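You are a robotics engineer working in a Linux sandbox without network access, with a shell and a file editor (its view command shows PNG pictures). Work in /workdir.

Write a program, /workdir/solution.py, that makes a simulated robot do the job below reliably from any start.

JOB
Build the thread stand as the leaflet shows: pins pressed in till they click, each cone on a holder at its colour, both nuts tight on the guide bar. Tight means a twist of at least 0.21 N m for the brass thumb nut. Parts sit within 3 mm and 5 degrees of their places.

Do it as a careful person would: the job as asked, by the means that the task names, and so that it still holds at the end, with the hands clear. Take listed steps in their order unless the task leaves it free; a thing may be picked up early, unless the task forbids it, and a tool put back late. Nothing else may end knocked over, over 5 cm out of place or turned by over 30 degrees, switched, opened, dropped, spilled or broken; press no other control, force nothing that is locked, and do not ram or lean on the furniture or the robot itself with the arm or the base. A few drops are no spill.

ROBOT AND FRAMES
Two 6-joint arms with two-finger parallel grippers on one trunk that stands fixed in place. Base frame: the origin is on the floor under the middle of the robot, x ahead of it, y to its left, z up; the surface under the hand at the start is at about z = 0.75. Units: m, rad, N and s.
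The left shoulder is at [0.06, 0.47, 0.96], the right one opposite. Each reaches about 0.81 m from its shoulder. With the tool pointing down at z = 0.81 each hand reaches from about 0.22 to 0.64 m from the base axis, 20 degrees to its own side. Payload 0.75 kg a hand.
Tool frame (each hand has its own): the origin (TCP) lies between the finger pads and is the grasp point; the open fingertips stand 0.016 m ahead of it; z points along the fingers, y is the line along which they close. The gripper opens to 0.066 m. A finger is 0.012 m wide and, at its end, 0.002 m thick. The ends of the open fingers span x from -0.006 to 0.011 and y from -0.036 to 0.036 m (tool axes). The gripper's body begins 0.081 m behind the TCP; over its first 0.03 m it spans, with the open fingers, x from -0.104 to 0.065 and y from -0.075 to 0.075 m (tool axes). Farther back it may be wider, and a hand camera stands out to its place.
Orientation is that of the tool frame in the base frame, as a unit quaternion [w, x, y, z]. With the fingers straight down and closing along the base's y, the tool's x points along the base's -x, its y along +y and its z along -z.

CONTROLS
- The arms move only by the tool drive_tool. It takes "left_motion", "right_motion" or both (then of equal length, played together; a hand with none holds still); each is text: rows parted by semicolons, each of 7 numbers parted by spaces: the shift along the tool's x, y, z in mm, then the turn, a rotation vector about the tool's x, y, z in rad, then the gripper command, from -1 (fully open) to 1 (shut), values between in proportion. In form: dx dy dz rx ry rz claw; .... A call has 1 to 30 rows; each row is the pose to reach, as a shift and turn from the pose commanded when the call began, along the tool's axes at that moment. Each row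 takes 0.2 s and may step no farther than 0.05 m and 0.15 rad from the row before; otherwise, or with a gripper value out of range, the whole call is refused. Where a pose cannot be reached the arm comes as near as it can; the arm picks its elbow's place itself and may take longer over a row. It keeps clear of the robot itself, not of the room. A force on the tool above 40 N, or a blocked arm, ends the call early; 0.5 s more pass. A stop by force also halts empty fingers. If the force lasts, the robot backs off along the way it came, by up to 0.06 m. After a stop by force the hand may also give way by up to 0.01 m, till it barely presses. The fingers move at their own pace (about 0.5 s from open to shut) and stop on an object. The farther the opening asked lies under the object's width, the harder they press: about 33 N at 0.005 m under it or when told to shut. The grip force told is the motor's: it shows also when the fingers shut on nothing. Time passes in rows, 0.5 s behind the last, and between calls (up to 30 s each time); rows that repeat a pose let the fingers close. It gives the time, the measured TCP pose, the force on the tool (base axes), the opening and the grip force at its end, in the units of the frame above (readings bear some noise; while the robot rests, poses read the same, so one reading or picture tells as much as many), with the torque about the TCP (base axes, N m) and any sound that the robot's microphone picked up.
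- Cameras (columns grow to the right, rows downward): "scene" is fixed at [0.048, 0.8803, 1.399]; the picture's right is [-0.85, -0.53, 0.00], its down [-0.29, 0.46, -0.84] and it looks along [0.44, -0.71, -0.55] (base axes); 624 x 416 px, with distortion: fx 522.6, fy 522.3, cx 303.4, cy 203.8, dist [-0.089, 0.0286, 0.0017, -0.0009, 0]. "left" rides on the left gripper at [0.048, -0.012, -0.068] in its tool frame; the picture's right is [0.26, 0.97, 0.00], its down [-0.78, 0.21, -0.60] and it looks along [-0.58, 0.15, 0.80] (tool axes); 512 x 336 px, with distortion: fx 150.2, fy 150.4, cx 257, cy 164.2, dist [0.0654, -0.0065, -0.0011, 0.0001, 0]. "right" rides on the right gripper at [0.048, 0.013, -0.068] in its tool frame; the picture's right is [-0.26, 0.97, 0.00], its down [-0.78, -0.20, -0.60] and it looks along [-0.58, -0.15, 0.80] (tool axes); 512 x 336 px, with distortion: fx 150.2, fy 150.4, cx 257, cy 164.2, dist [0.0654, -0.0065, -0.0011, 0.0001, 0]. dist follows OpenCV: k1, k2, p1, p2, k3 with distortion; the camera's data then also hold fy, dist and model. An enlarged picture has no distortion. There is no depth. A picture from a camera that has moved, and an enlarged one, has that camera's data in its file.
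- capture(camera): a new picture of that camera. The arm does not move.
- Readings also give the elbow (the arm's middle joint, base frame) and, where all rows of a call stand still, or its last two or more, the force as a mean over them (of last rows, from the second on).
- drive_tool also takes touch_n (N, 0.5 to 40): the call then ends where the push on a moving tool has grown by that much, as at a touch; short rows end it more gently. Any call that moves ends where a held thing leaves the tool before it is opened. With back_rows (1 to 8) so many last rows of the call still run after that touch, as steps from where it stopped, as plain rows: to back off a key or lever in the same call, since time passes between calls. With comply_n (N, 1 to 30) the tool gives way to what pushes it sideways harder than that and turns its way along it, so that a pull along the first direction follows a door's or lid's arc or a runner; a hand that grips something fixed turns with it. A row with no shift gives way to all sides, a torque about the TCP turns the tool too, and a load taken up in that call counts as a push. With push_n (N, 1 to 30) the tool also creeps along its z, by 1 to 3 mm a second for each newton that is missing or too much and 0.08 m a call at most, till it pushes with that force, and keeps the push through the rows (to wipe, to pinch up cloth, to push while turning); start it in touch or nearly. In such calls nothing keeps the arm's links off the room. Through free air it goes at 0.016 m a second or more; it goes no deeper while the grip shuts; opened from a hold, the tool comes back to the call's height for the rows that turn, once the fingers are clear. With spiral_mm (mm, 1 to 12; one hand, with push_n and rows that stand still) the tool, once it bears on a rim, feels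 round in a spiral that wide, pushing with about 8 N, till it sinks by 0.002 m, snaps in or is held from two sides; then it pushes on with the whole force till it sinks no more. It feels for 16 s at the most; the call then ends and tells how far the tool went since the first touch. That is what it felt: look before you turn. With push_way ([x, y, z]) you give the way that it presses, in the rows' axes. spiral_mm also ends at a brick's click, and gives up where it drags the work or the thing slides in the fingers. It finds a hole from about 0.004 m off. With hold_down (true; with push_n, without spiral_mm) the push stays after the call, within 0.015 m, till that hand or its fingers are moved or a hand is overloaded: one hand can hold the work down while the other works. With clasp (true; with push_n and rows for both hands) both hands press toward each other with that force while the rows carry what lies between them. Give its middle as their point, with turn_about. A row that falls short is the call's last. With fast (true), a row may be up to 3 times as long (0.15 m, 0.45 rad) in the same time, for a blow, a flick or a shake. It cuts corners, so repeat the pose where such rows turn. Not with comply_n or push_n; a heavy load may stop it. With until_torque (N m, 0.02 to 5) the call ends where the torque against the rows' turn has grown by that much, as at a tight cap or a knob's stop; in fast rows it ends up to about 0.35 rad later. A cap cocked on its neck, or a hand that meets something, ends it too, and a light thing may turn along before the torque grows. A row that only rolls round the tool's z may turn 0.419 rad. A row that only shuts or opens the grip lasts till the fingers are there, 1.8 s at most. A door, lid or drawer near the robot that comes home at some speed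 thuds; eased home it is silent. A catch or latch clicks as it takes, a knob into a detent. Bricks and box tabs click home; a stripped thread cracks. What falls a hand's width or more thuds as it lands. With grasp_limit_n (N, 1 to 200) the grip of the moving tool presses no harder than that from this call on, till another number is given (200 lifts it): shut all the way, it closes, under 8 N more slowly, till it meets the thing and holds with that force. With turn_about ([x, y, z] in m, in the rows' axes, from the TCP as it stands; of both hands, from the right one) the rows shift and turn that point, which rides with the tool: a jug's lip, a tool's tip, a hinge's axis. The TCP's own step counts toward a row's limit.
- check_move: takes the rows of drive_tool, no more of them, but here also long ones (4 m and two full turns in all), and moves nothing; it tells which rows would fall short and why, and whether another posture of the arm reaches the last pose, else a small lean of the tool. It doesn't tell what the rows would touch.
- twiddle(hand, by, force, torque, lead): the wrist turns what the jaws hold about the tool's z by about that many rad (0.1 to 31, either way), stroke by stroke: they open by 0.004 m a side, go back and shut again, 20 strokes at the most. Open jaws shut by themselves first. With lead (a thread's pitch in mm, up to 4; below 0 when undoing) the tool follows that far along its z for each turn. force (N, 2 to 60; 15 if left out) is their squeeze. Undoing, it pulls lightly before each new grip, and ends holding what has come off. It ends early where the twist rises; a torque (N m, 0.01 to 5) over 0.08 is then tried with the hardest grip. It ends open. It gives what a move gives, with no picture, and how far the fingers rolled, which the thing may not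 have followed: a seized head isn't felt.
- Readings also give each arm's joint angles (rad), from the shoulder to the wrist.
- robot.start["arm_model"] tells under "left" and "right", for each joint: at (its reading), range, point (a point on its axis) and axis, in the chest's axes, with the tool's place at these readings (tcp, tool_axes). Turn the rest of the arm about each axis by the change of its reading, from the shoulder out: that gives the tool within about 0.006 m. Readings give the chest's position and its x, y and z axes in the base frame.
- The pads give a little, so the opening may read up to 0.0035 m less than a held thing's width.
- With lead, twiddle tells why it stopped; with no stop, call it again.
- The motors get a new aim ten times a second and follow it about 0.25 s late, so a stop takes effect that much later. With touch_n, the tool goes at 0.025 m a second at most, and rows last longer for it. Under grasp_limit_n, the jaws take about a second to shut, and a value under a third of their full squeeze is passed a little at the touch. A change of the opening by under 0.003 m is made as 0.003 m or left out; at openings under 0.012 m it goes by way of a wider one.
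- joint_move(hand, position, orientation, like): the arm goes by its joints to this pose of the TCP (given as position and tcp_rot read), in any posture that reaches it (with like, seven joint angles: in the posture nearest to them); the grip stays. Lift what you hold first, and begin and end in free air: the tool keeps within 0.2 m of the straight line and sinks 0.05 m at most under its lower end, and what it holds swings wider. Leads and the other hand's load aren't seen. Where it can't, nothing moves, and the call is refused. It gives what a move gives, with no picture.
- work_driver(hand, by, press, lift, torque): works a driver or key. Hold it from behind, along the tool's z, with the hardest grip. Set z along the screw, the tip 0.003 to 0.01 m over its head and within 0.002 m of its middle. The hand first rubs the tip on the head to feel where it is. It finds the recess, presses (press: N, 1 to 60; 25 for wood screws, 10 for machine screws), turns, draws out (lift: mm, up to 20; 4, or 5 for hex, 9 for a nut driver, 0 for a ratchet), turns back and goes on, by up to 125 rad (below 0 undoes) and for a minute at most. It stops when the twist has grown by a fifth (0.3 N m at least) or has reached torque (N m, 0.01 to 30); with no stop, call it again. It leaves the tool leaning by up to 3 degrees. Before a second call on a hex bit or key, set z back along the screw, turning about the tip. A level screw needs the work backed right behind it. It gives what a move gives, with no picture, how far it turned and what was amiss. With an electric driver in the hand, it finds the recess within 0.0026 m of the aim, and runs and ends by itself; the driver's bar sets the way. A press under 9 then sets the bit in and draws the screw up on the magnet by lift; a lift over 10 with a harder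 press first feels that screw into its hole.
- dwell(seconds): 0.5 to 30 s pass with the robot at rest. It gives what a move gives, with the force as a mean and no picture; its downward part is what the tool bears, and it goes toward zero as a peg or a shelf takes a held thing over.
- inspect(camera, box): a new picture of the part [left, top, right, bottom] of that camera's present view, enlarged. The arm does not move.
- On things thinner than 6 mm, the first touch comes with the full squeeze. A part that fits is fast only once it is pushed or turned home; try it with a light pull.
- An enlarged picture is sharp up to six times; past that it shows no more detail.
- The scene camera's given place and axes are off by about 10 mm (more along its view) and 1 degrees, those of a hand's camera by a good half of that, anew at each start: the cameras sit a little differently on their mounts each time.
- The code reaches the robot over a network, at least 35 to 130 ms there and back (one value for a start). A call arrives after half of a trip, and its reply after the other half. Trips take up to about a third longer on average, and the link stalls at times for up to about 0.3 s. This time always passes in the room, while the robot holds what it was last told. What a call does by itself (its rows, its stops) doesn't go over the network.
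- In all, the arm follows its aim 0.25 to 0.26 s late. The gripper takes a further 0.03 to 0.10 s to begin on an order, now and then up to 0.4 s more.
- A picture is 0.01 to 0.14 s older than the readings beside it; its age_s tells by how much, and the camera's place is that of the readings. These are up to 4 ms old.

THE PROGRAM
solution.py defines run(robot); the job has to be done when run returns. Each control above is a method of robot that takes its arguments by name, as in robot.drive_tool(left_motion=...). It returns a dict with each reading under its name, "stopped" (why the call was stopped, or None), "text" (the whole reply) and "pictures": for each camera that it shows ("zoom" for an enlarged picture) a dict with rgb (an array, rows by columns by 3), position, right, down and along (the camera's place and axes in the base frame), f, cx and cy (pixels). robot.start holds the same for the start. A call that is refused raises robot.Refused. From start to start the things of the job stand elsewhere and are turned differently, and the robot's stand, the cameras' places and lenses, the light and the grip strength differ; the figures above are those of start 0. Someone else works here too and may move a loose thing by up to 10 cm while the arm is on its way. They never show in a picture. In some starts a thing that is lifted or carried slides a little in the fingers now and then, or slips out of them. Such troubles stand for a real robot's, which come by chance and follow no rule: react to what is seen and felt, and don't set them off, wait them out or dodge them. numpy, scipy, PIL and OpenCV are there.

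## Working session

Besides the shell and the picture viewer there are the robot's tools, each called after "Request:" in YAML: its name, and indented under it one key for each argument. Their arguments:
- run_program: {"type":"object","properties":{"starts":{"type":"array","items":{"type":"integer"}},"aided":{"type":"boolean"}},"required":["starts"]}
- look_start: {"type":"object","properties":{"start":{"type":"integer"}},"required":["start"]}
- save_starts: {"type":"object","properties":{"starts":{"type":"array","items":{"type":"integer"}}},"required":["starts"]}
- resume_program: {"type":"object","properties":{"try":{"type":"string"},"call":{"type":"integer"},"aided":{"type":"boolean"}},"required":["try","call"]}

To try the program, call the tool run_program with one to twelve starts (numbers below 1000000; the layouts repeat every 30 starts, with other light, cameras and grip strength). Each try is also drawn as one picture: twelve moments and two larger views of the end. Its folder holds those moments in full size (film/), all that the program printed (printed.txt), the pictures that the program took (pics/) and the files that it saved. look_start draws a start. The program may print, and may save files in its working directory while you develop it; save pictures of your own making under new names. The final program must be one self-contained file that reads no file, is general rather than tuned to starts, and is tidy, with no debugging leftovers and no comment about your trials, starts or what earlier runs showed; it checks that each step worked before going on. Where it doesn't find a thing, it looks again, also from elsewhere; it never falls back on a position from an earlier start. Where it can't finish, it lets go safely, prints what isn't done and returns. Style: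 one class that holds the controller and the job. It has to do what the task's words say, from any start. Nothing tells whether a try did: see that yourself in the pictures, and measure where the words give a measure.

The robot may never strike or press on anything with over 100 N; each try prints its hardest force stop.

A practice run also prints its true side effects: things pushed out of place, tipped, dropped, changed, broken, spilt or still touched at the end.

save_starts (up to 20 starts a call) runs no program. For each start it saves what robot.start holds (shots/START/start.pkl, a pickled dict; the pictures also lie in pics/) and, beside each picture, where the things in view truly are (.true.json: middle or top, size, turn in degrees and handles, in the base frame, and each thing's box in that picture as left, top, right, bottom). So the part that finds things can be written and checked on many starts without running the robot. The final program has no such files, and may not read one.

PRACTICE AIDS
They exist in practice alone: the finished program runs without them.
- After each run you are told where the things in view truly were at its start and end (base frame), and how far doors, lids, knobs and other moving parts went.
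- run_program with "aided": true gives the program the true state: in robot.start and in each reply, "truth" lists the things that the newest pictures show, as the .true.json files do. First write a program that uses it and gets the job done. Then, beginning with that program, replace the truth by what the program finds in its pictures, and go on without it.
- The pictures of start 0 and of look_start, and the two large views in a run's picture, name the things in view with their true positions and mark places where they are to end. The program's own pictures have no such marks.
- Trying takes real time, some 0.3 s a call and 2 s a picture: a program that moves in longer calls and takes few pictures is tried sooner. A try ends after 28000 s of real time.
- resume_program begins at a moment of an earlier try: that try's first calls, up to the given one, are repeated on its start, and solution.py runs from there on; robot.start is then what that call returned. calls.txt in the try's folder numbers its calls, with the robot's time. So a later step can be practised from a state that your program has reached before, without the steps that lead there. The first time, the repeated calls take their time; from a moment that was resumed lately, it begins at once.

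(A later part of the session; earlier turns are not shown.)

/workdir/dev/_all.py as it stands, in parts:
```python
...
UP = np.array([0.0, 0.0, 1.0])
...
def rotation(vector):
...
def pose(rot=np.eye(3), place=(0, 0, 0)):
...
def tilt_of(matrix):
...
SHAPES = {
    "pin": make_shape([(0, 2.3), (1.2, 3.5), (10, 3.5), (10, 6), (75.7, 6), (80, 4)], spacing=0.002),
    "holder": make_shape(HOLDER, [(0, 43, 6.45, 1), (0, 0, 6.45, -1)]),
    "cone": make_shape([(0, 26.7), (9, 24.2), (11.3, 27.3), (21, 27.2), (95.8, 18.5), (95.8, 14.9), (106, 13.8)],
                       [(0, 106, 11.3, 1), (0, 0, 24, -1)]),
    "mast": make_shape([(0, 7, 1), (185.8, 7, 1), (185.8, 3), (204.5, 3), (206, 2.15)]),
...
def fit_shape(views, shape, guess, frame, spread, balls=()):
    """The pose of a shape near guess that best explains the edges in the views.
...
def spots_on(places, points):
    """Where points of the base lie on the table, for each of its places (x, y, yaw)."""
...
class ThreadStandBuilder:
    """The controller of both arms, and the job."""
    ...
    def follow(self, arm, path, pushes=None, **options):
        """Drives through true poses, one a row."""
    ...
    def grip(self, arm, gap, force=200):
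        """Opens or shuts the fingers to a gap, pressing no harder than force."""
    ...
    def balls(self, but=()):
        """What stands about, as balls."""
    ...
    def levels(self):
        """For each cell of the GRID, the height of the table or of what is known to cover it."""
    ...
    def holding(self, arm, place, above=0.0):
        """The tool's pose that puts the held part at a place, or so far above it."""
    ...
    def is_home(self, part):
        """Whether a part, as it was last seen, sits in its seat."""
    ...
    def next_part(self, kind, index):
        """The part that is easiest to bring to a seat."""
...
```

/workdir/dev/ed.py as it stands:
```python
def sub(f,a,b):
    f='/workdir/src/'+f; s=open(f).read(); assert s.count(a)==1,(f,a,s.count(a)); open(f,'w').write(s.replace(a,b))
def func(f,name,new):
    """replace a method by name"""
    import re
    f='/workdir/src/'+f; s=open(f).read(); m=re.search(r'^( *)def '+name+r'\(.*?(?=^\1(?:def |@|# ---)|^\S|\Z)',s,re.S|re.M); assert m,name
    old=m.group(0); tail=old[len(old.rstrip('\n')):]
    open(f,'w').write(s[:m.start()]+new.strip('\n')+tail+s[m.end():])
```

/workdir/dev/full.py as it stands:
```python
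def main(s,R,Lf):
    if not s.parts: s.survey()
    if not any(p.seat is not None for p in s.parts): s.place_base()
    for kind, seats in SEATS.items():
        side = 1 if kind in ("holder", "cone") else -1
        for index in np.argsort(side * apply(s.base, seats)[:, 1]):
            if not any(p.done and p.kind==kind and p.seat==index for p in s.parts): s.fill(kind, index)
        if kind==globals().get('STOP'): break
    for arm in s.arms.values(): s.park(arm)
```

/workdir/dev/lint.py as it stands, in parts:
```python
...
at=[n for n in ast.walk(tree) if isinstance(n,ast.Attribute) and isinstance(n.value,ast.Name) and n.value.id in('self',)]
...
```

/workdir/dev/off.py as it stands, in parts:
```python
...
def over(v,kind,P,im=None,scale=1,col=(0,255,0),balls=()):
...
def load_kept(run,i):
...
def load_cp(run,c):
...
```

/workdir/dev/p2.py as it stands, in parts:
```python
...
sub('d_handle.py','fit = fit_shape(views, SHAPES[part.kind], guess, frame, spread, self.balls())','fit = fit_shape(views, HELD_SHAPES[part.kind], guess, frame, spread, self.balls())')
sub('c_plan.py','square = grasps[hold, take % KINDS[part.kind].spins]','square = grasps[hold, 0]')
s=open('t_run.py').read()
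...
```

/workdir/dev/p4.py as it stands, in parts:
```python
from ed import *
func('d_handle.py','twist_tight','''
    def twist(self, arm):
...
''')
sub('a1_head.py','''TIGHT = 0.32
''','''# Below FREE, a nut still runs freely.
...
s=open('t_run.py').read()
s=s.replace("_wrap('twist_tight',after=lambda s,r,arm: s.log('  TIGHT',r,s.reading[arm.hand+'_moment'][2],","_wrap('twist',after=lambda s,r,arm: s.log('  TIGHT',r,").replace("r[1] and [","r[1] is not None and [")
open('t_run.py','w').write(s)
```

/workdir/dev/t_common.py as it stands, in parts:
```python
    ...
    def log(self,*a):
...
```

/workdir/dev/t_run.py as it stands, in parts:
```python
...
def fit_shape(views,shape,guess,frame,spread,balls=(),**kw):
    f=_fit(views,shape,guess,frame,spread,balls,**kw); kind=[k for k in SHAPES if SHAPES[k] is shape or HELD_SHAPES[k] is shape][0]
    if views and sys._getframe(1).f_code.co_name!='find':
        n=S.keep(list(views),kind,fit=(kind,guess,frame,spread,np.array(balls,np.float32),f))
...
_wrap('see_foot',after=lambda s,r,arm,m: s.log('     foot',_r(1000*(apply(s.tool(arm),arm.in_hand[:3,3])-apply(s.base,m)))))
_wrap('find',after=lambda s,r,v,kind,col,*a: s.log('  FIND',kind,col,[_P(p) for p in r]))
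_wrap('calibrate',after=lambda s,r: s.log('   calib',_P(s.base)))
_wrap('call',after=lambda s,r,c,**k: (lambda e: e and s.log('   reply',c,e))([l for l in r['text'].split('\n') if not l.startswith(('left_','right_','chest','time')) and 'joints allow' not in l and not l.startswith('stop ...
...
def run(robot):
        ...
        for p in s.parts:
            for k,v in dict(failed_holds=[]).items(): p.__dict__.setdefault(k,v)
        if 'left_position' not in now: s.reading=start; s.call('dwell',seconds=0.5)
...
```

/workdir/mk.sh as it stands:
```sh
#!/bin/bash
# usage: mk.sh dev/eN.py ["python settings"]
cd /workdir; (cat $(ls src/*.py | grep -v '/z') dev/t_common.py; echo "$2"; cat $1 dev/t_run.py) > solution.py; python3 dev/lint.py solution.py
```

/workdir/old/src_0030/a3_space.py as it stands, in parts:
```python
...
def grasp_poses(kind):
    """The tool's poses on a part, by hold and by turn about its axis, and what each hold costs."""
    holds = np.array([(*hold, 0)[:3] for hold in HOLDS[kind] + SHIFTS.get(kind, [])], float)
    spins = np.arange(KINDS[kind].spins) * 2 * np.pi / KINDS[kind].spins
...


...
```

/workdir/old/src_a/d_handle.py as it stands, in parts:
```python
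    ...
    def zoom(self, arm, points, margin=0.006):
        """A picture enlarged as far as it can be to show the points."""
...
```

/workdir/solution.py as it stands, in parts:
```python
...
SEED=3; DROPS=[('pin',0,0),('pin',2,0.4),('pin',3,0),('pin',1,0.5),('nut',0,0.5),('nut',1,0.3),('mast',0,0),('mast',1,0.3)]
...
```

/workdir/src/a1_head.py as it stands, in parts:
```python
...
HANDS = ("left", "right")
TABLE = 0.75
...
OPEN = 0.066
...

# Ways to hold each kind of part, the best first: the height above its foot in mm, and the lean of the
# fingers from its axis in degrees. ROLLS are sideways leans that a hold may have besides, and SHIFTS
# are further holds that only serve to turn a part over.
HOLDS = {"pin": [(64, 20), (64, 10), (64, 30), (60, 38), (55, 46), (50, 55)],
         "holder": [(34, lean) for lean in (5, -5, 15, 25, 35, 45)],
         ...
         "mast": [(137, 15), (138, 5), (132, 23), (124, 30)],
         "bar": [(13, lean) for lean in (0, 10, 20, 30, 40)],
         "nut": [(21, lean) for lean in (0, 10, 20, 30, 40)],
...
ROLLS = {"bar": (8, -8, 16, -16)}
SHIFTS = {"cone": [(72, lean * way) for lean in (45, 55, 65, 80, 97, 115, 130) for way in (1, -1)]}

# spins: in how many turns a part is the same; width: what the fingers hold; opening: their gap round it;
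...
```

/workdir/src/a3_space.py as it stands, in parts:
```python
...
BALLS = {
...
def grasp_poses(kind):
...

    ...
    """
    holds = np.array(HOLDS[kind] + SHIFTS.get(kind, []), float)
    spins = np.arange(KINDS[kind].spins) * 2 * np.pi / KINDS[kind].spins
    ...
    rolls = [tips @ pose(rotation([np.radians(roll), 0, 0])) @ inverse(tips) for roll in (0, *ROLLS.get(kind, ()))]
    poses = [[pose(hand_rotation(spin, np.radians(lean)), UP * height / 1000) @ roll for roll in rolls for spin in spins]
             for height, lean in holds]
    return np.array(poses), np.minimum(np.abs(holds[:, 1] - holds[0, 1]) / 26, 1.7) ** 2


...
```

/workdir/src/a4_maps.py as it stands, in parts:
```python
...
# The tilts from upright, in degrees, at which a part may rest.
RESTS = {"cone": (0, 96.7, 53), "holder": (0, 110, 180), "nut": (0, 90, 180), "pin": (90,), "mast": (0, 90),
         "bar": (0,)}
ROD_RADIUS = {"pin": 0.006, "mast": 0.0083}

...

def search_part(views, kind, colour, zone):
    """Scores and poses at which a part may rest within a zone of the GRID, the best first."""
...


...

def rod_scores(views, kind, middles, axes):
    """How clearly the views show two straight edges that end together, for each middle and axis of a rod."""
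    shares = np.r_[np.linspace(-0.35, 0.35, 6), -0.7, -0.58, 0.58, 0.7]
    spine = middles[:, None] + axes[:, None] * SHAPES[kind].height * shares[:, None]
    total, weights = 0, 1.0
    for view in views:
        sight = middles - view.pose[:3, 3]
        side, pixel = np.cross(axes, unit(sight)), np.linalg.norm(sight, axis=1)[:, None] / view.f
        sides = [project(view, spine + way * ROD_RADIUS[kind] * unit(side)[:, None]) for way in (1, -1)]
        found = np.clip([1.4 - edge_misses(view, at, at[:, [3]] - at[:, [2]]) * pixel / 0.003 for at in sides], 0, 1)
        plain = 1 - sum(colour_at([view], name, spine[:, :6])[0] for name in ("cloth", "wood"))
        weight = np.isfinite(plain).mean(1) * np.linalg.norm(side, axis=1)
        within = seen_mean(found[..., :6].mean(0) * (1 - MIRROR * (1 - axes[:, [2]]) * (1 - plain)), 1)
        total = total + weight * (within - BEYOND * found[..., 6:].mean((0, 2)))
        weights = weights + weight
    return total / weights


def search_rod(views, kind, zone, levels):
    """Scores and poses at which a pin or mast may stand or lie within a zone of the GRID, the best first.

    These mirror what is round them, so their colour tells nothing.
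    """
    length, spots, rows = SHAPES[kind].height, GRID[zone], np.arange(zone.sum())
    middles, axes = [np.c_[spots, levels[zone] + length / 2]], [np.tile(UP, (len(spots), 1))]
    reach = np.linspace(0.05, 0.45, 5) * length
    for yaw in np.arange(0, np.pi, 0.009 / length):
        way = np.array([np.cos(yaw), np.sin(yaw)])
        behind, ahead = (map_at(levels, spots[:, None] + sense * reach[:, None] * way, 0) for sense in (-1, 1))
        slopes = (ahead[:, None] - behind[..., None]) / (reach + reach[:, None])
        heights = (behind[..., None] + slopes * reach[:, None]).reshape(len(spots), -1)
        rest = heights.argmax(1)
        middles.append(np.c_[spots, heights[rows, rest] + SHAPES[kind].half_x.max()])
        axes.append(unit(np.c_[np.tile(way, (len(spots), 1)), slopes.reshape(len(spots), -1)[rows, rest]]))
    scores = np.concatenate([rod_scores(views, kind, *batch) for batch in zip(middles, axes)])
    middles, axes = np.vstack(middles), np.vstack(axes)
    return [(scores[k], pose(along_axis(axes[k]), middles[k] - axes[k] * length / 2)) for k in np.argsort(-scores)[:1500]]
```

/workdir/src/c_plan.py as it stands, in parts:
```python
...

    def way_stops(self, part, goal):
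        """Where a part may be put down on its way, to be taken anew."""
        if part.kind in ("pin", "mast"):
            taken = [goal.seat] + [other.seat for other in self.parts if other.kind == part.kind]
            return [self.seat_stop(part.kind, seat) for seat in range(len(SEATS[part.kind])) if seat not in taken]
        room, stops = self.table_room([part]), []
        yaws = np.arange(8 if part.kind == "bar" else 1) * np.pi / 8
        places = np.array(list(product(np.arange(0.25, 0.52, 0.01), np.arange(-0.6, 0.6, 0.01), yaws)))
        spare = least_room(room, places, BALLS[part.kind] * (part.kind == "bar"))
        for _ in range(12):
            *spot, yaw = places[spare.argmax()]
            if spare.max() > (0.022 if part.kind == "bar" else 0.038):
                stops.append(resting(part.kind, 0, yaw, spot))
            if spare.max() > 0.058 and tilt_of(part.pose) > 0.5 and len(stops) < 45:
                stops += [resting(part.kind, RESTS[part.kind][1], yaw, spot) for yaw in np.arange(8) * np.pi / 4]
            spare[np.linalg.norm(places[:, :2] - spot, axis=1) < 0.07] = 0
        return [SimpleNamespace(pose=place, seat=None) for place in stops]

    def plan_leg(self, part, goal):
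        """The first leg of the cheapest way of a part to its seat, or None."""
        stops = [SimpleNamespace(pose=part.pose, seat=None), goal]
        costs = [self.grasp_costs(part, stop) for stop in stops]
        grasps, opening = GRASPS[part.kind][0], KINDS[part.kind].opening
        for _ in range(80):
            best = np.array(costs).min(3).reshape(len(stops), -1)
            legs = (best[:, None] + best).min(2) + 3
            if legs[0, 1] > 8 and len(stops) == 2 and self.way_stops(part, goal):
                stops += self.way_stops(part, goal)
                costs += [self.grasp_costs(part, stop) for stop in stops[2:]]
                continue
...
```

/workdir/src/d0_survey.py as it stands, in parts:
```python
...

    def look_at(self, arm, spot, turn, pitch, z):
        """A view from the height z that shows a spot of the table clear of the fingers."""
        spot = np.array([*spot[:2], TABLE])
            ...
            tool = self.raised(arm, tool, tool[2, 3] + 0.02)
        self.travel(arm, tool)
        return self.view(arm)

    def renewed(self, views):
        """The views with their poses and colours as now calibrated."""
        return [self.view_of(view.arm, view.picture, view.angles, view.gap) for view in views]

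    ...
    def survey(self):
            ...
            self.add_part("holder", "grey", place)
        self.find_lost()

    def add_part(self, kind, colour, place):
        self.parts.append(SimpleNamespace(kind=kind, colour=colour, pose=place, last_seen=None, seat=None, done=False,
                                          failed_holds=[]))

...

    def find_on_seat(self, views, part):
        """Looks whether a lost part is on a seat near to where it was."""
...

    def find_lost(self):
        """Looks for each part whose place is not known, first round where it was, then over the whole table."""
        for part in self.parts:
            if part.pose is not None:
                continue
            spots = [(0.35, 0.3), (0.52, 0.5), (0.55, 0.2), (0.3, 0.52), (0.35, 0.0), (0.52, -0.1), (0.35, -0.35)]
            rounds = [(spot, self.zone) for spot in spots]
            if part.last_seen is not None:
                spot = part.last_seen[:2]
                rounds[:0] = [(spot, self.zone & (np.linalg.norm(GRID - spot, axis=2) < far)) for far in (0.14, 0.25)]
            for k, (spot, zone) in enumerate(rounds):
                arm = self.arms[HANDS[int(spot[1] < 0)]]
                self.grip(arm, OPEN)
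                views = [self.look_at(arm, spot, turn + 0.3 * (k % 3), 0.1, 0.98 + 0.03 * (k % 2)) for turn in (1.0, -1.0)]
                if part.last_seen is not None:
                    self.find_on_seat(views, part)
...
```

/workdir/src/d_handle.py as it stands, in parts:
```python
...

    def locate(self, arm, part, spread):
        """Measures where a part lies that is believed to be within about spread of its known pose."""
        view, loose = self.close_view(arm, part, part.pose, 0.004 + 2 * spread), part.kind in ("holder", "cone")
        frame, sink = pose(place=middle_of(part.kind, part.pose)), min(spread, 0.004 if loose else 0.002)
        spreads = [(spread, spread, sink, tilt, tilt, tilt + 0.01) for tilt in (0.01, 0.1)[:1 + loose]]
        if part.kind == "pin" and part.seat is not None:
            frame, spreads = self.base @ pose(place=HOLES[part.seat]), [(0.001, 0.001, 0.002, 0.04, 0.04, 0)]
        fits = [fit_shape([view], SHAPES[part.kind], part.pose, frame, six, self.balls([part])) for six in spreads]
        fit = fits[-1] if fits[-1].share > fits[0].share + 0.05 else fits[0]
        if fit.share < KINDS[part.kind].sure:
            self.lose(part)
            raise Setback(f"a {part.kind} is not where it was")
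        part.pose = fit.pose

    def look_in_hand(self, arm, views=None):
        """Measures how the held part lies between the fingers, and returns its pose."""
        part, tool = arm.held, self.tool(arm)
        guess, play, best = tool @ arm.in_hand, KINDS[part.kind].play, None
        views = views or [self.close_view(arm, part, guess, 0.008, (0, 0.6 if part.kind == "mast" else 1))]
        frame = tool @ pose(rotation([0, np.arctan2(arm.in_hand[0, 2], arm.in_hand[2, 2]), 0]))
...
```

```bash
cd /workdir && sed -i 's/(1 - MIRROR \* /(1 - 0.7 * /; s/BEYOND \* /0.7 * /' src/a4_maps.py && cat > /tmp/a.py <<'E'
import sys,time; sys.path.insert(0,'/workdir/dev')
import off
from off import *
run='runs/058_start120'
for n,c,kind in ((22,99,'pin'),(26,131,'pin'),(30,163,'pin'),(34,194,'pin'),(42,257,'pin'),(45,289,'mast'),(48,320,'mast')):
    d=load_kept(run,n); s=load_cp(run,c); t=time.time()
    T={tuple(x['centre']) for t_ in d['truth'] for x in t_ or [] if kind in x['name']}; T=np.array(list(T))
    zone=s.zone&(np.linalg.norm(GRID-d['spot'][:2],axis=2)<0.14)
    r=search_rod(d['views'],kind,zone,s.levels()); seen=[]; L=SHAPES[kind].height
    print(n,kind,end=' ')
    for sc,P in r:
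        m=middle_of(kind,P)
        if any(np.linalg.norm(m-o)<0.012 and abs(a@P[:3,2])>0.97 for o,a in seen): continue
        seen.append((m,P[:3,2]))
        fs=[fit_shape(d['views'],SHAPES[kind],Q,pose(P[:3,:3],m),(0.004,0.004,0.09*L,0.004/L,0.008/L,0.05),s.balls()) for Q in (P,P@pose(rotation([0,np.pi,0]),UP*L))]
        f=max(fs,key=lambda f:f.share); m=middle_of(kind,f.pose); k=np.linalg.norm(T-m,axis=1).argmin()
        e=rod_scores(d['views'],kind,m[None],f.pose[None,:3,2])[0]
        print(f'[{sc:.2f} {e:.2f} {fs[0].share:.2f}/{fs[1].share:.2f} {np.degrees(tilt_of(f.pose)):.0f}'+(f' HIT{np.round((m-T[k])*1000).astype(int)}]' if np.linalg.norm(T[k]-m)<0.03 else ']'),end=' ')
        if len(seen)==8: break
    print(f'{time.time()-t:.1f}s')
E
python3 /tmp/a.py
```

```text
22 pin [0.50 0.47 0.50/0.60 88 HIT[-4  1  7]] [0.49 0.38 0.54/0.50 67 HIT[-6 -2 17]] [0.49 0.39 0.60/0.65 79 HIT[6 2 1]] [0.49 0.42 0.56/0.60 98 HIT[6 3 2]] [0.49 0.41 0.60/0.62 80 HIT[6 2 1]] [0.49 0.50 0.43/0.42 92] [0.47 -0.00 0.57/0.55 93] [0.44 0.51 0.44/0.41 92] 7.2s
26 pin [0.59 0.61 0.61/0.70 73 HIT[-1  2  1]] [0.52 0.47 0.42/0.40 89] [0.50 0.31 0.49/0.52 107 HIT[ -4 -20   8]] [0.47 0.60 0.60/0.69 74 HIT[-1  2  1]] [0.45 0.27 0.39/0.46 85 HIT[ -4 -17  13]] [0.44 0.38 0.61/0.72 90 HIT[0 2 2]] [0.43 0.22 0.50/0.47 85] [0.42 0.44 0.49/0.47 70 HIT[-7 -5 12]] 7.0s
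30 pin [0.58 0.64 0.89/0.69 0 HIT[-2  1  1]] [0.43 0.46 0.40/0.42 85] [0.42 0.48 0.60/0.51 88] [0.38 0.44 0.46/0.38 79] [0.36 0.27 0.42/0.38 87] [0.36 0.36 0.49/0.48 91] [0.36 0.27 0.42/0.38 98] [0.36 0.35 0.44/0.46 88] 6.7s
34 pin [0.71 0.77 0.64/0.62 89 HIT[ 0 -2  1]] [0.59 0.77 0.60/0.60 88 HIT[ 1 -2  1]] [0.56 0.74 0.55/0.63 89 HIT[ 1  0 -3]] [0.55 0.42 0.53/0.57 109 HIT[-5 -5 15]] [0.55 0.77 0.64/0.61 90 HIT[ 0 -2  1]] [0.53 0.44 0.48/0.45 92] [0.53 0.54 0.53/0.58 84 HIT[-2  1  5]] [0.52 0.44 0.59/0.72 90 HIT[0 1 2]] 6.9s
42 pin [0.55 0.26 0.59/0.68 89 HIT[-3  7  3]] [0.49 0.44 0.55/0.66 91 HIT[1 2 1]] [0.49 0.43 0.52/0.51 67 HIT[-5 -1 17]] [0.49 0.42 0.62/0.67 87 HIT[1 3 1]] [0.48 0.31 0.53/0.45 96 HIT[6 3 0]] [0.46 0.51 0.42/0.46 86 HIT[-21 -12  13]] [0.41 0.45 0.53/0.52 71 HIT[-4  0 14]] [0.40 0.53 0.49/0.58 90 HIT[ 2 10  0]] 6.7s
45 mast [0.56 0.58 0.85/0.77 90 HIT[0 1 2]] [0.54 0.60 0.83/0.78 90 HIT[0 1 1]] [0.53 0.58 0.85/0.79 90 HIT[0 1 2]] [0.50 0.59 0.86/0.77 90 HIT[0 1 2]] [0.49 0.58 0.86/0.78 90 HIT[0 1 2]] [0.48 0.45 0.53/0.52 90] [0.48 0.41 0.55/0.52 91] [0.47 0.43 0.54/0.63 90] 8.3s
48 mast [0.42 0.38 0.73/0.79 94 HIT[ 9 -2 -7]] [0.41 0.38 0.74/0.79 94 HIT[ 9 -2 -7]] [0.38 0.44 0.40/0.42 89] [0.37 0.30 0.49/0.45 91] [0.36 0.39 0.48/0.49 88] [0.35 0.33 0.49/0.46 90] [0.33 0.40 0.46/0.50 89] [0.32 0.28 0.44/0.43 85 HIT[10 22 -9]] 9.2s
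```

```bash
cd /workdir/dev && python3 - <<'E'
from ed import *
sub('a1_head.py','''# Ways to hold each kind of part, the best first: the height above its foot in mm, and the lean of the
# fingers from its axis in degrees. ROLLS are sideways leans that a hold may have besides, and SHIFTS
# are further holds that only serve to turn a part over.
HOLDS = {"pin": [(64, 20), (64, 10), (64, 30), (60, 38), (55, 46), (50, 55)],''','''# Ways to hold each kind of part, the best first: the height above its foot in mm, the lean of the fingers
# from its axis in degrees and, for a hold with the fingertips, how many mm the tool stays back.
# ROLLS are sideways leans that a hold may have besides. SHIFTS are further holds that only serve to
# turn a fallen part over, and TURNS the tilts at which it is let go on the table meanwhile.
HOLDS = {"pin": [(64, 20), (64, 10), (64, 30), (60, 38), (55, 46), (50, 56, 12)],''')
sub('a1_head.py','''         "bar": [(13, lean) for lean in (0, 10, 20, 30, 40)],''','''         "bar": [(13, lean) for lean in (0, 10, 20, 30, 40)] + [(17, 0), (17, 15)],''')
sub('a1_head.py','''SHIFTS = {"cone": [(72, lean * way) for lean in (45, 55, 65, 80, 97, 115, 130) for way in (1, -1)]}
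''','''SHIFTS = {kind: [(height, lean * way, back) for lean in leans for way in (1, -1)] for kind, height, back, leans in (
    ("pin", 42, 12, (70, 90, 110)), ("holder", 34, 0, (65, 77, 88, 105, 125)), ("cone", 72, 0, (45, 55, 65, 80, 97, 115, 130)),
    ("mast", 95, 11, (48, 56, 72, 90, 110)), ("nut", 12, 11, (50, 57, 75, 100, 138, 146, 170)))}
TURNS = {"pin": (90,), "holder": (33, 110), "cone": (96.7,), "mast": (90,), "bar": (), "nut": (20, 104)}
''')
sub('a3_space.py','''    holds = np.array(HOLDS[kind] + SHIFTS.get(kind, []), float)''','''    holds = np.array([(*hold, 0)[:3] for hold in HOLDS[kind] + SHIFTS.get(kind, [])], float)''')
sub('a3_space.py','''    poses = [[pose(hand_rotation(spin, np.radians(lean)), UP * height / 1000) @ roll for roll in rolls for spin in spins]
             for height, lean in holds]
    return np.array(poses), np.minimum(np.abs(holds[:, 1] - holds[0, 1]) / 26, 1.7) ** 2''','''    poses = [[pose(hand_rotation(spin, np.radians(lean)), UP * height / 1000) @ pose(place=-UP * back / 1000) @ roll
              for roll in rolls for spin in spins] for height, lean, back in holds]
    return np.array(poses), np.minimum(np.abs(holds[:, 1] - holds[0, 1]) / 26, 1.7) ** 2''')
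sub('a4_maps.py','''RESTS = {"cone": (0, 96.7, 53), "holder": (0, 110, 180), "nut": (0, 90, 180), "pin": (90,), "mast": (0, 90),
         "bar": (0,)}
ROD_RADIUS = {"pin": 0.006, "mast": 0.0083}''','''RESTS = {"cone": (0, 96.7, 53), "holder": (0, 110, 180), "nut": (0, 53, 90, 180)}

# The long parts: length, half width and half thickness.
RODS = {"pin": (0.08, 0.006, 0.006), "mast": (0.206, 0.0083, 0.007), "bar": (0.3, 0.012, 0.004)}''')
func('a4_maps.py','rod_scores','''
def rod_scores(views, kind, middles, axes):
    """How clearly the views show two straight edges that end together, for each middle and axis of a rod."""
    length, half_width, _ = RODS[kind]
    spine = middles[:, None] + axes[:, None] * length * np.r_[np.linspace(-0.35, 0.35, 6), -0.7, -0.58, 0.58, 0.7][:, None]
    total, weights = 0, 1.0
    for view in views:
        sight = middles - view.pose[:3, 3]
        side, pixel = np.cross(axes, unit(sight)), np.linalg.norm(sight, axis=1)[:, None] / view.f
        sides = [project(view, spine + way * half_width * unit(side)[:, None]) for way in (1, -1)]
        found = np.clip([1.4 - edge_misses(view, at, at[:, [3]] - at[:, [2]]) * pixel / 0.003 for at in sides], 0, 1)
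        ground = sum(colour_at([view], name, spine[:, :6])[0] for name in ("cloth", "wood"))
        within = seen_mean(found[..., :6].mean(0) * (1 - 0.7 * (1 - axes[:, [2]]) * ground), 1)
        weight = np.isfinite(ground).mean(1) * np.linalg.norm(side, axis=1)
        total = total + weight * (within - 0.7 * found[..., 6:].mean((0, 2)))
        weights = weights + weight
    return total / weights
''')
func('a4_maps.py','search_rod','''
def search_rod(views, kind, zone, levels):
    """Middles and axes at which a long part may stand or lie within a zone of the GRID, the best first."""
    (length, _, half_thickness), spots, rows = RODS[kind], GRID[zone], np.arange(zone.sum())
    middles, axes = [np.c_[spots, levels[zone] + length / 2]], [np.tile(UP, (len(spots), 1))]
    reach = np.linspace(0.05, 0.45, 5) * length
    for yaw in np.arange(0, np.pi, 0.009 / length):
        way = np.array([np.cos(yaw), np.sin(yaw)])
        behind, ahead = (map_at(levels, spots[:, None] + sense * reach[:, None] * way, 0) for sense in (-1, 1))
        slopes = (ahead[:, None] - behind[..., None]) / (reach + reach[:, None])
        heights = (behind[..., None] + slopes * reach[:, None]).reshape(len(spots), -1)
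        rest = heights.argmax(1)
        middles.append(np.c_[spots, heights[rows, rest] + half_thickness])
        axes.append(unit(np.c_[np.tile(way, (len(spots), 1)), slopes.reshape(len(spots), -1)[rows, rest]]))
    best = np.argsort(-np.concatenate([rod_scores(views, kind, *batch) for batch in zip(middles, axes)]))[:1500]
    return zip(np.vstack(middles)[best], np.vstack(axes)[best])


def rod_poses(kind, middle, axis):
    """The poses that a long part may have about a middle and an axis."""
    if kind == "bar":
        turns = [(0, -np.pi / 2, 0)]
    elif axis[2] < 0.9:
        turns = [(0, 0, 0), (0, np.pi, 0)]
    else:
        turns = [UP * spin for spin in ((0, 0.52, 1.05) if kind == "mast" else (0,))]
    return [pose(along_axis(axis), middle) @ pose(rotation(turn)) @ pose(place=-UP * SHAPES[kind].height / 2) for turn in turns]
''')
func('a4_maps.py','search_part','''
def search_part(views, kind, colour, zone, levels):
    """Scores and poses at which a part may rest within a zone of the GRID, the best first."""
    cells = np.dstack([GRID, np.maximum(levels, TABLE + 0.004)])[zone & (np.indices(zone.shape).sum(0) % 2 == 0)]
    places = []
    for tilt in RESTS[kind]:
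        turns = [resting(kind, tilt, yaw, level=0) for yaw in np.arange(16 if tilt % 180 else 1) * np.pi / 8]
        shares = seen_mean(colour_at(views, colour, cells + middle_of(kind, turns[0])))
        for cell in cells[np.argsort(-shares)[:min((shares > 0.4).sum(), 2000 if len(turns) == 1 else 250)]]:
            places += [shifted(turn, cell) for turn in turns]
    if not places:
        return []
    middles = np.array([middle_of(kind, place) for place in places])
    scores = outline_scores(views, kind, colour, middles, np.array(places)[:, :3, 2])
    return [(scores[k], places[k]) for k in np.argsort(-scores) if scores[k] > 0.2]
''')
sub('d0_survey.py','search_part(views, kind, colour, zone):','search_part(views, kind, colour, zone, self.levels()):')
func('d0_survey.py','lose','''
    def find_rod(self, views, kind, zone):
        """The pose of a pin, mast or bar that the views show in a zone, or None."""
        balls, length, tried, fits = self.balls(), RODS[kind][0], [], []
        for middle, axis in search_rod(views, kind, zone, self.levels()):
            fresh = all(np.linalg.norm(middle - other) > 0.15 * length or abs(axis @ way) < 0.97 for other, way in tried)
            if fresh and len(tried) < 8 and (np.linalg.norm(balls[:, :3] - middle, axis=1) > balls[:, 3]).all():
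                tried.append((middle, axis))
                spread = (0.004, 0.004, 0.09 * length, 0.004 / length, 0.008 / length, 0.15 if axis[2] > 0.9 else 0.05)
                fits += [fit_shape(views, SHAPES[kind], place, pose(along_axis(axis), middle), spread, balls)
                         for place in rod_poses(kind, middle, axis)]
        best = max(fits, key=lambda fit: fit.share, default=None)
        return settled(kind, best.pose) if fits and best.share > 0.62 else None

    def lose(self, part, near=None):
        """Notes that a part has to be looked for, from where it was or near some other spot."""
        part.last_pose, part.last_seen = part.pose, middle_of(part.kind, part.pose) if near is None else near
        part.pose, part.seat, part.done = None, None, False
''')
func('d0_survey.py','find_on_seat','''
    def find_in_place(self, views, part):
        """Looks whether a lost part is on a seat near to where it was last seen, or still in its rack."""
        kind, taken = KINDS[part.kind], [other.seat for other in self.parts if other.kind == part.kind]
        places = [(seat, shifted(self.seat_stop(part.kind, seat).pose, UP * rise))
                  for seat in range(len(SEATS[part.kind])) if seat not in taken for rise in np.arange(0.002, kind.depth, 0.012)]
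        if part.kind in RODS:
            places.append((None, part.last_pose))
        for seat, place in places:
            if np.linalg.norm((middle_of(part.kind, place) - part.last_seen)[:2]) < 0.04:
                fit = fit_shape(views, SHAPES[part.kind], place, place, (0.002, 0.002, 0.005, 0.02, 0.02, 0.02), self.balls())
                if fit.share > max(kind.sure, 0.58):
                    part.pose, part.seat = fit.pose, seat
                    part.done = seat is not None and part.kind not in ("pin", "nut") and self.is_home(part)
                    return

    def search_round(self, part, spot):
        """Looks for a lost part round a spot, from four sides."""
        arm, views = self.arms[HANDS[int(spot[1] < 0)]], []
        length = RODS[part.kind][0] if part.kind in RODS else SHAPES[part.kind].height
        rim = ring_edge((*spot, TABLE + 0.02), 0.115 + 0.3 * length, 12)[:, :3]
        self.grip(arm, OPEN)
        for turn, pitch in ((1.2, 0.3), (0.3, 0.55), (-0.3, 0.05), (-1.2, 0.3)):
            self.look_from(arm, spot, turn, pitch, 1.02)
            views.append(self.zoom(arm, rim))
        zone = self.zone & (np.linalg.norm(GRID - spot, axis=2) < 0.135)
        if part.last_pose is not None:
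            self.find_in_place(views, part)
        if part.pose is None and part.kind in RODS:
            part.pose = self.find_rod(views, part.kind, zone)
        elif part.pose is None:
            part.pose = next(iter(self.find(views, part.kind, part.colour, zone)), None)
''')
func('d0_survey.py','find_lost','''
    def find_lost(self):
        """Looks for each part whose place is not known, first round where it was, then ever farther off."""
        for part in self.parts:
            unseen, spot = self.zone & (GRID[..., 0] < 0.68), part.last_seen[:2]
            for _ in range(16):
                if part.pose is None and unseen.any():
                    self.search_round(part, spot)
                    unseen &= np.linalg.norm(GRID - spot, axis=2) > 0.12
                    gain = ndimage.uniform_filter(unseen.astype(float), 45)
                    gain *= np.exp(-np.linalg.norm(GRID - part.last_seen[:2], axis=2) / 0.2)
                    spot = GRID.reshape(-1, 2)[(gain * unseen).argmax()]
            if part.pose is None:
                raise Unfinished(f"a {part.kind} is not to be found")
''')
sub('d0_survey.py','''        self.parts.append(SimpleNamespace(kind=kind, colour=colour, pose=place, last_seen=None, seat=None, done=False,
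                                          failed_holds=[]))''','''        self.parts.append(SimpleNamespace(kind=kind, colour=colour, pose=place, seat=None, done=False, failed_holds=[],
                                          last_pose=None, last_seen=np.array([0.45, 0.35, TABLE])))''')
sub('d0_survey.py','''    def look_at(self, arm, spot, turn, pitch, z):
        """A view from the height z that shows a spot of the table clear of the fingers."""''','''    def look_from(self, arm, spot, turn, pitch, z):
        """Brings a camera to where it shows a spot of the table clear of the fingers, from the height z."""''')
sub('d0_survey.py','''        self.travel(arm, tool)
        return self.view(arm)
''','''        self.travel(arm, tool)

    def look_at(self, arm, *outlook):
        self.look_from(arm, *outlook)
        return self.view(arm)
''')
func('c_plan.py','way_stops','''
    def way_stops(self, part, goal):
        """Where a part may be put down on its way, to be taken anew."""
        kind, fallen = part.kind, tilt_of(part.pose) > 0.5
        if kind in ("pin", "mast") and not fallen:
            taken = [goal.seat] + [other.seat for other in self.parts if other.kind == kind]
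            return [self.seat_stop(kind, seat) for seat in range(len(SEATS[kind])) if seat not in taken]
        room, stops = self.table_room([part]), []
        spots = np.array(list(product(np.arange(0.25, 0.52, 0.01), np.arange(-0.6, 0.6, 0.01), [0])))
        turns = list(product(TURNS[kind] if fallen else (), np.arange(8) * np.pi / 4))
        if kind != "pin":
            turns += [(0, yaw) for yaw in np.arange(8 if kind == "bar" else 1) * np.pi / 8]
        for tilt, yaw in turns:
            spare = least_room(room, spots, moved_balls(resting(kind, tilt, yaw), BALLS[kind])) - BALLS[kind][:, 3].max()
            for _ in range(3 if tilt or kind == "bar" else 12):
                spot = spots[spare.argmax(), :2]
                if spare.max() > 0.011:
                    stops.append(SimpleNamespace(pose=resting(kind, tilt, yaw, spot), seat=None))
                spare[np.linalg.norm(spots[:, :2] - spot, axis=1) < (0.14 if tilt else 0.07)] = 0
        return stops
''')
sub('c_plan.py','''        grasps, opening = GRASPS[part.kind][0], KINDS[part.kind].opening
''','''        grasps, opening, wayside = GRASPS[part.kind][0], KINDS[part.kind].opening, self.way_stops(part, goal)
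''')
sub('c_plan.py','''len(stops) == 2 and self.way_stops(part, goal):
                stops += self.way_stops(part, goal)
''','''len(stops) == 2 and wayside:
                stops += wayside
''')
func('d_handle.py','locate','''
    def locate(self, arm, part, spread):
        """Measures where a part lies that is believed to be within about spread of its known pose."""
        view, middle = self.close_view(arm, part, part.pose, 0.004 + 2 * spread), middle_of(part.kind, part.pose)
        fallen = tilt_of(part.pose) > 0.5
        loose = fallen or part.kind in ("holder", "cone")
        frame, sink = pose(place=middle), min(spread, 0.004 if loose else 0.002)
        tries = [(part.pose, (spread, spread, sink, tilt, tilt, tilt + 0.01)) for tilt in (0.01, 0.1)[:1 + loose]]
        if part.kind == "pin" and part.seat is not None:
            frame, tries = self.base @ pose(place=HOLES[part.seat]), [(part.pose, (0.001, 0.001, 0.002, 0.04, 0.04, 0))]
        elif part.kind in ("pin", "mast") and fallen:
            tries.append((rod_poses(part.kind, middle, part.pose[:3, 2])[1], tries[-1][1]))
        fits = [fit_shape([view], SHAPES[part.kind], guess, frame, six, self.balls([part])) for guess, six in tries]
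        fit = max(fits, key=lambda fit: fit.share + 0.05 * (fit is fits[0]))
        if fit.share < KINDS[part.kind].sure:
            self.lose(part)
            raise Setback(f"a {part.kind} is not where it was")
        part.pose = fit.pose
''')
E
cd .. && sed -i "s/for k,v in dict(failed_holds=\[\]).items(): p.__dict__.setdefault(k,v)/p.__dict__.setdefault('last_pose',None); p.last_seen=np.array([.45,.35,.75]) if p.last_seen is None else p.last_seen/; s/co_name!='find':/co_name not in ('find','find_rod'):/" dev/t_run.py && sed -i "s/^_wrap('calibrate'/_wrap('find_rod',after=lambda s,r,v,kind,z: s.log('  FIND',kind,s.keep(v,'rod',kind=kind,zone=z),_P(r)))\n&/; s/s.log('  FIND',kind,col,/s.log('  FIND',kind,col,s.keep(v,'find') if len(v)==4 else '',/" dev/t_run.py && ./mk.sh dev/full.py && cat > /tmp/a.py <<'E'
import sys,time; sys.path.insert(0,'/workdir/dev')
from off import *
idx=[int(l.split()[0]) for l in open('runs/053_start120/cp/index')]
import re
adv=[(int(m[1]),m[2],int(m[3])) for m in re.finditer(r'c(\d+) ADVANCE (\w+) (\d)',open('runs/053_start120/log.txt').read())]
rnd=np.random.default_rng(0)
for kind,tilts in (('pin',(90,)),('holder',(110,)),('mast',(90,)),('nut',(53,90,180)),('bar',(0,)),('cone',(96.7,))):
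    c,_,seat=[a for a in adv if a[1]==kind][0]; s=load_cp('runs/053_start120',c)
    room=s.table_room(); part=s.next_part(kind,seat); out=[]; t=time.time()
    for i in range(12):
        tilt=tilts[i%len(tilts)]
        while 1:
            xy=rnd.uniform([0.27,-0.2],[0.56,0.3]); P=resting(kind,tilt,rnd.uniform(0,6.28),xy)
            b=moved_balls(P,BALLS[kind])
            if (map_at(room,b[:,:2])-b[:,3]).min()>0.004: break
        part.pose=P; l=s.plan_leg(part,s.seat_stop(kind,seat))
        out.append('None' if l is None else f'{tilt:.0f}>{"seat" if l.seat is not None else round(np.degrees(tilt_of(l.pose)))}:{l.cost:.0f}')
    print(kind,f'{(time.time()-t)/12:.1f}s',*out)
E
python3 /tmp/a.py
```

```text
ok 2280 lines
pin 0.5s 90>90:19 90>seat:11 90>90:19 90>90:19 90>90:21 90>90:22 90>90:21 90>seat:10 90>seat:9 90>seat:10 90>90:20 90>90:20
holder 1.2s 110>33:15 None 110>33:13 110>33:12 110>110:24 110>110:23 110>33:13 110>33:12 110>33:13 None 110>33:13 110>110:24
mast 0.6s 90>0:13 90>90:25 90>0:12 90>0:12 90>90:32 90>0:12 90>0:13 90>90:33 None 90>90:32 90>0:13 90>90:22
nut 1.7s 53>20:14 90>104:22 180>104:26 53>20:15 90>20:13 180>104:25 53>20:17 90>20:14 180>104:26 53>20:13 90>20:17 180>104:26
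bar 0.5s 0>seat:6 0>seat:5 0>seat:5 None None None None None 0>seat:6 0>seat:6 None 0>seat:6
cone 0.9s 97>0:11 97>97:23 97>97:23 97>0:12 97>0:11 97>97:20 97>0:11 97>0:11 97>97:22 97>0:18 97>97:21 97>97:19
```

```bash
cd /workdir/dev && python3 - <<'E'
from ed import *
func('a4_maps.py','least_room','''
def least_room(room, places, outline, radii=0):
    """For each place (x, y, yaw) of an outline of points or balls, the least that a map of the GRID holds along it."""
    return (map_at(room, spots_on(places, outline)) - radii).min(1) - CELL / 2
''')
sub('c_plan.py','''moved_balls(resting(kind, tilt, yaw), BALLS[kind])) - BALLS[kind][:, 3].max()''','''moved_balls(resting(kind, tilt, yaw), BALLS[kind]), BALLS[kind][:, 3])''')
sub('c_plan.py','spare.max() > 0.011','spare.max() > 0.012')
E
cd .. && cat > dev/dropfull.py <<'E'
_rnd=np.random.default_rng(SEED); _dropped=[]
def _mount(s,arm,seat,index,final):
    part=arm.held
    if DROPS.get(part.kind) and not any(p is part for p in _dropped):
        _dropped.append(part); tip=DROPS[part.kind].pop(0)
        s.park(s.arms[HANDS[arm.hand=='left']])
        lack,path=s.route(arm,s.holding(arm,s.base@seat,KINDS[part.kind].depth+0.03),0.03)
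        n=int(len(path)*_rnd.uniform(0.45,0.8))
        path=[p@pose(rotation([0,-tip*min(k/(n-4),1),0])) for k,p in enumerate(path)]
        s.follow(arm,path[1:n-2]); arm.held=None; arm.opening=min(KINDS[part.kind].width+0.01,OPEN)
        s.follow(arm,path[n-2:n]); s.grip(arm,0); arm.held=part
        raise Setback('TEST DROP '+part.kind)
    return _old_mount(s,arm,seat,index,final)
_old_mount=ThreadStandBuilder.mount; ThreadStandBuilder.mount=_mount
E
cat dev/full.py >> dev/dropfull.py; ./mk.sh dev/dropfull.py "SEED=5; STOP='holder'; DROPS=dict(pin=[0,0.4,0.5,0.3],holder=[0.5,0.7,0.9])"
```

```text
ok 2294 lines
```

Request:
resume_program:
  try: "053_start120"
  call: 67

```text
start 120: the program ran to its end; ended at 791 s after 340 calls; force stops 0; side effects: none; picture: runs/059_start120/film.png
truly, at the start (base frame, m): thread stand base middle [0.552, 0.068, 0.778], turned 83.0 degrees; cone holder middle [0.352, 0.316, 0.779], turned -89.0 degrees; red thread cone middle [0.51, 0.409, 0.811], turned -89.0 degrees; cone holder middle [0.432, 0.317, 0.779], turned -89.0 degrees; yellow thread cone middle [0.35, 0.406, 0.811], turned -89.0 degrees; cone holder middle [0.512, 0.319, 0.779], turned -89.0 degrees; green thread cone middle [0.581, 0.538, 0.772], turned 10.0 degrees; cone holder middle [0.598, 0.295, 0.779], turned 15.0 degrees; blue thread cone middle [0.504, 0.512, 0.803], turned -177.0 degrees; square mast middle [0.417, -0.32, 0.861], turned -91.0 degrees; square mast middle [0.417, -0.384, 0.861], turned -91.0 degrees; thread guide bar middle [0.312, -0.255, 0.772], turned -91.0 degrees; spool pin middle [0.419, -0.124, 0.8], turned -91.0 degrees; spool pin middle [0.419, -0.169, 0.8], turned -91.0 degrees; spool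 pin middle [0.419, -0.214, 0.8], turned -91.0 degrees; spool pin middle [0.418, -0.259, 0.8], turned -91.0 degrees
truly, at the end (base frame, m): thread stand base middle [0.335, 0.079, 0.778], turned 91.0 degrees; cone holder middle [0.352, 0.316, 0.779], turned -89.0 degrees; red thread cone middle [0.51, 0.409, 0.811], turned -89.0 degrees; cone holder middle [0.432, 0.317, 0.779], turned -89.0 degrees; yellow thread cone middle [0.35, 0.406, 0.811], turned -89.0 degrees; cone holder middle [0.512, 0.319, 0.779], turned -89.0 degrees; green thread cone middle [0.581, 0.538, 0.772], turned 10.0 degrees; cone holder middle [0.598, 0.295, 0.779], turned 15.0 degrees; blue thread cone middle [0.504, 0.512, 0.803], turned -177.0 degrees; square mast middle [0.417, -0.32, 0.861], turned -90.0 degrees; square mast middle [0.416, -0.384, 0.861], turned -90.0 degrees; thread guide bar middle [0.311, -0.255, 0.772], turned -90.0 degrees; spool pin middle [0.348, 0.187, 0.796], turned 170.0 degrees; spool pin middle [0.478, 0.052, 0.756], turned 135.0 degrees; spool pin middle [0.415, -0.014, 0.756], turned 5.0 degrees; spool pin middle [0.491, -0.061, 0.756], turned -104.0 degrees
resume ('053_start120', 67)
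169 c81 !! Setback TEST DROP pin
228 c108 !! Setback TEST DROP pin
283 c133 !! Setback TEST DROP pin
340 c160 !! Setback TEST DROP pin
467 c245 !! Setback a pin is not where it was
525 c271 !! Setback a pin is not where it was
581 c295 !! Setback a pin is not where it was
630 c318 !! Setback a pin is not where it was
679 c341 !! Setback a pin is not where it was
715 c359 !! Setback the fingers have missed a pin
727 c368 !! Setback the fingers have missed a pin
738 c377 !! Setback the fingers have missed a pin
744 c382 !! Setback a pin is not where it was
770 c396 !! Setback a pin is not where it was
 (0.002, 0.002, 0.005, 0.02, 0.02, 0.02), self.balls())
  File "solution.py", line 2225, in fit_shape
    f=_fit(views,shape,guess,frame,spread,balls,**kw); kind=[k for k in SHAPES if SHAPES[k] is shape or HELD_SHAPES[k] is shape][0]
  File "solution.py", line 486, in fit_shape
    wide = refined(x, (12, 8, 5, 3, 2, 2)) if near.share < 0.85 else near
           ~~~~~~~^^^^^^^^^^^^^^^^^^^^^^^^
  File "solution.py", line 453, in refined
    strength > 2.5 * view.noise))
                     ^^^^^^^^^^
AttributeError: 'types.SimpleNamespace' object has no attribute 'noise'. Did you mean: 'pose'?

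done [1, 0, 0, 0, 0, 0] wall 588 cpu 86 sim 791.3
```

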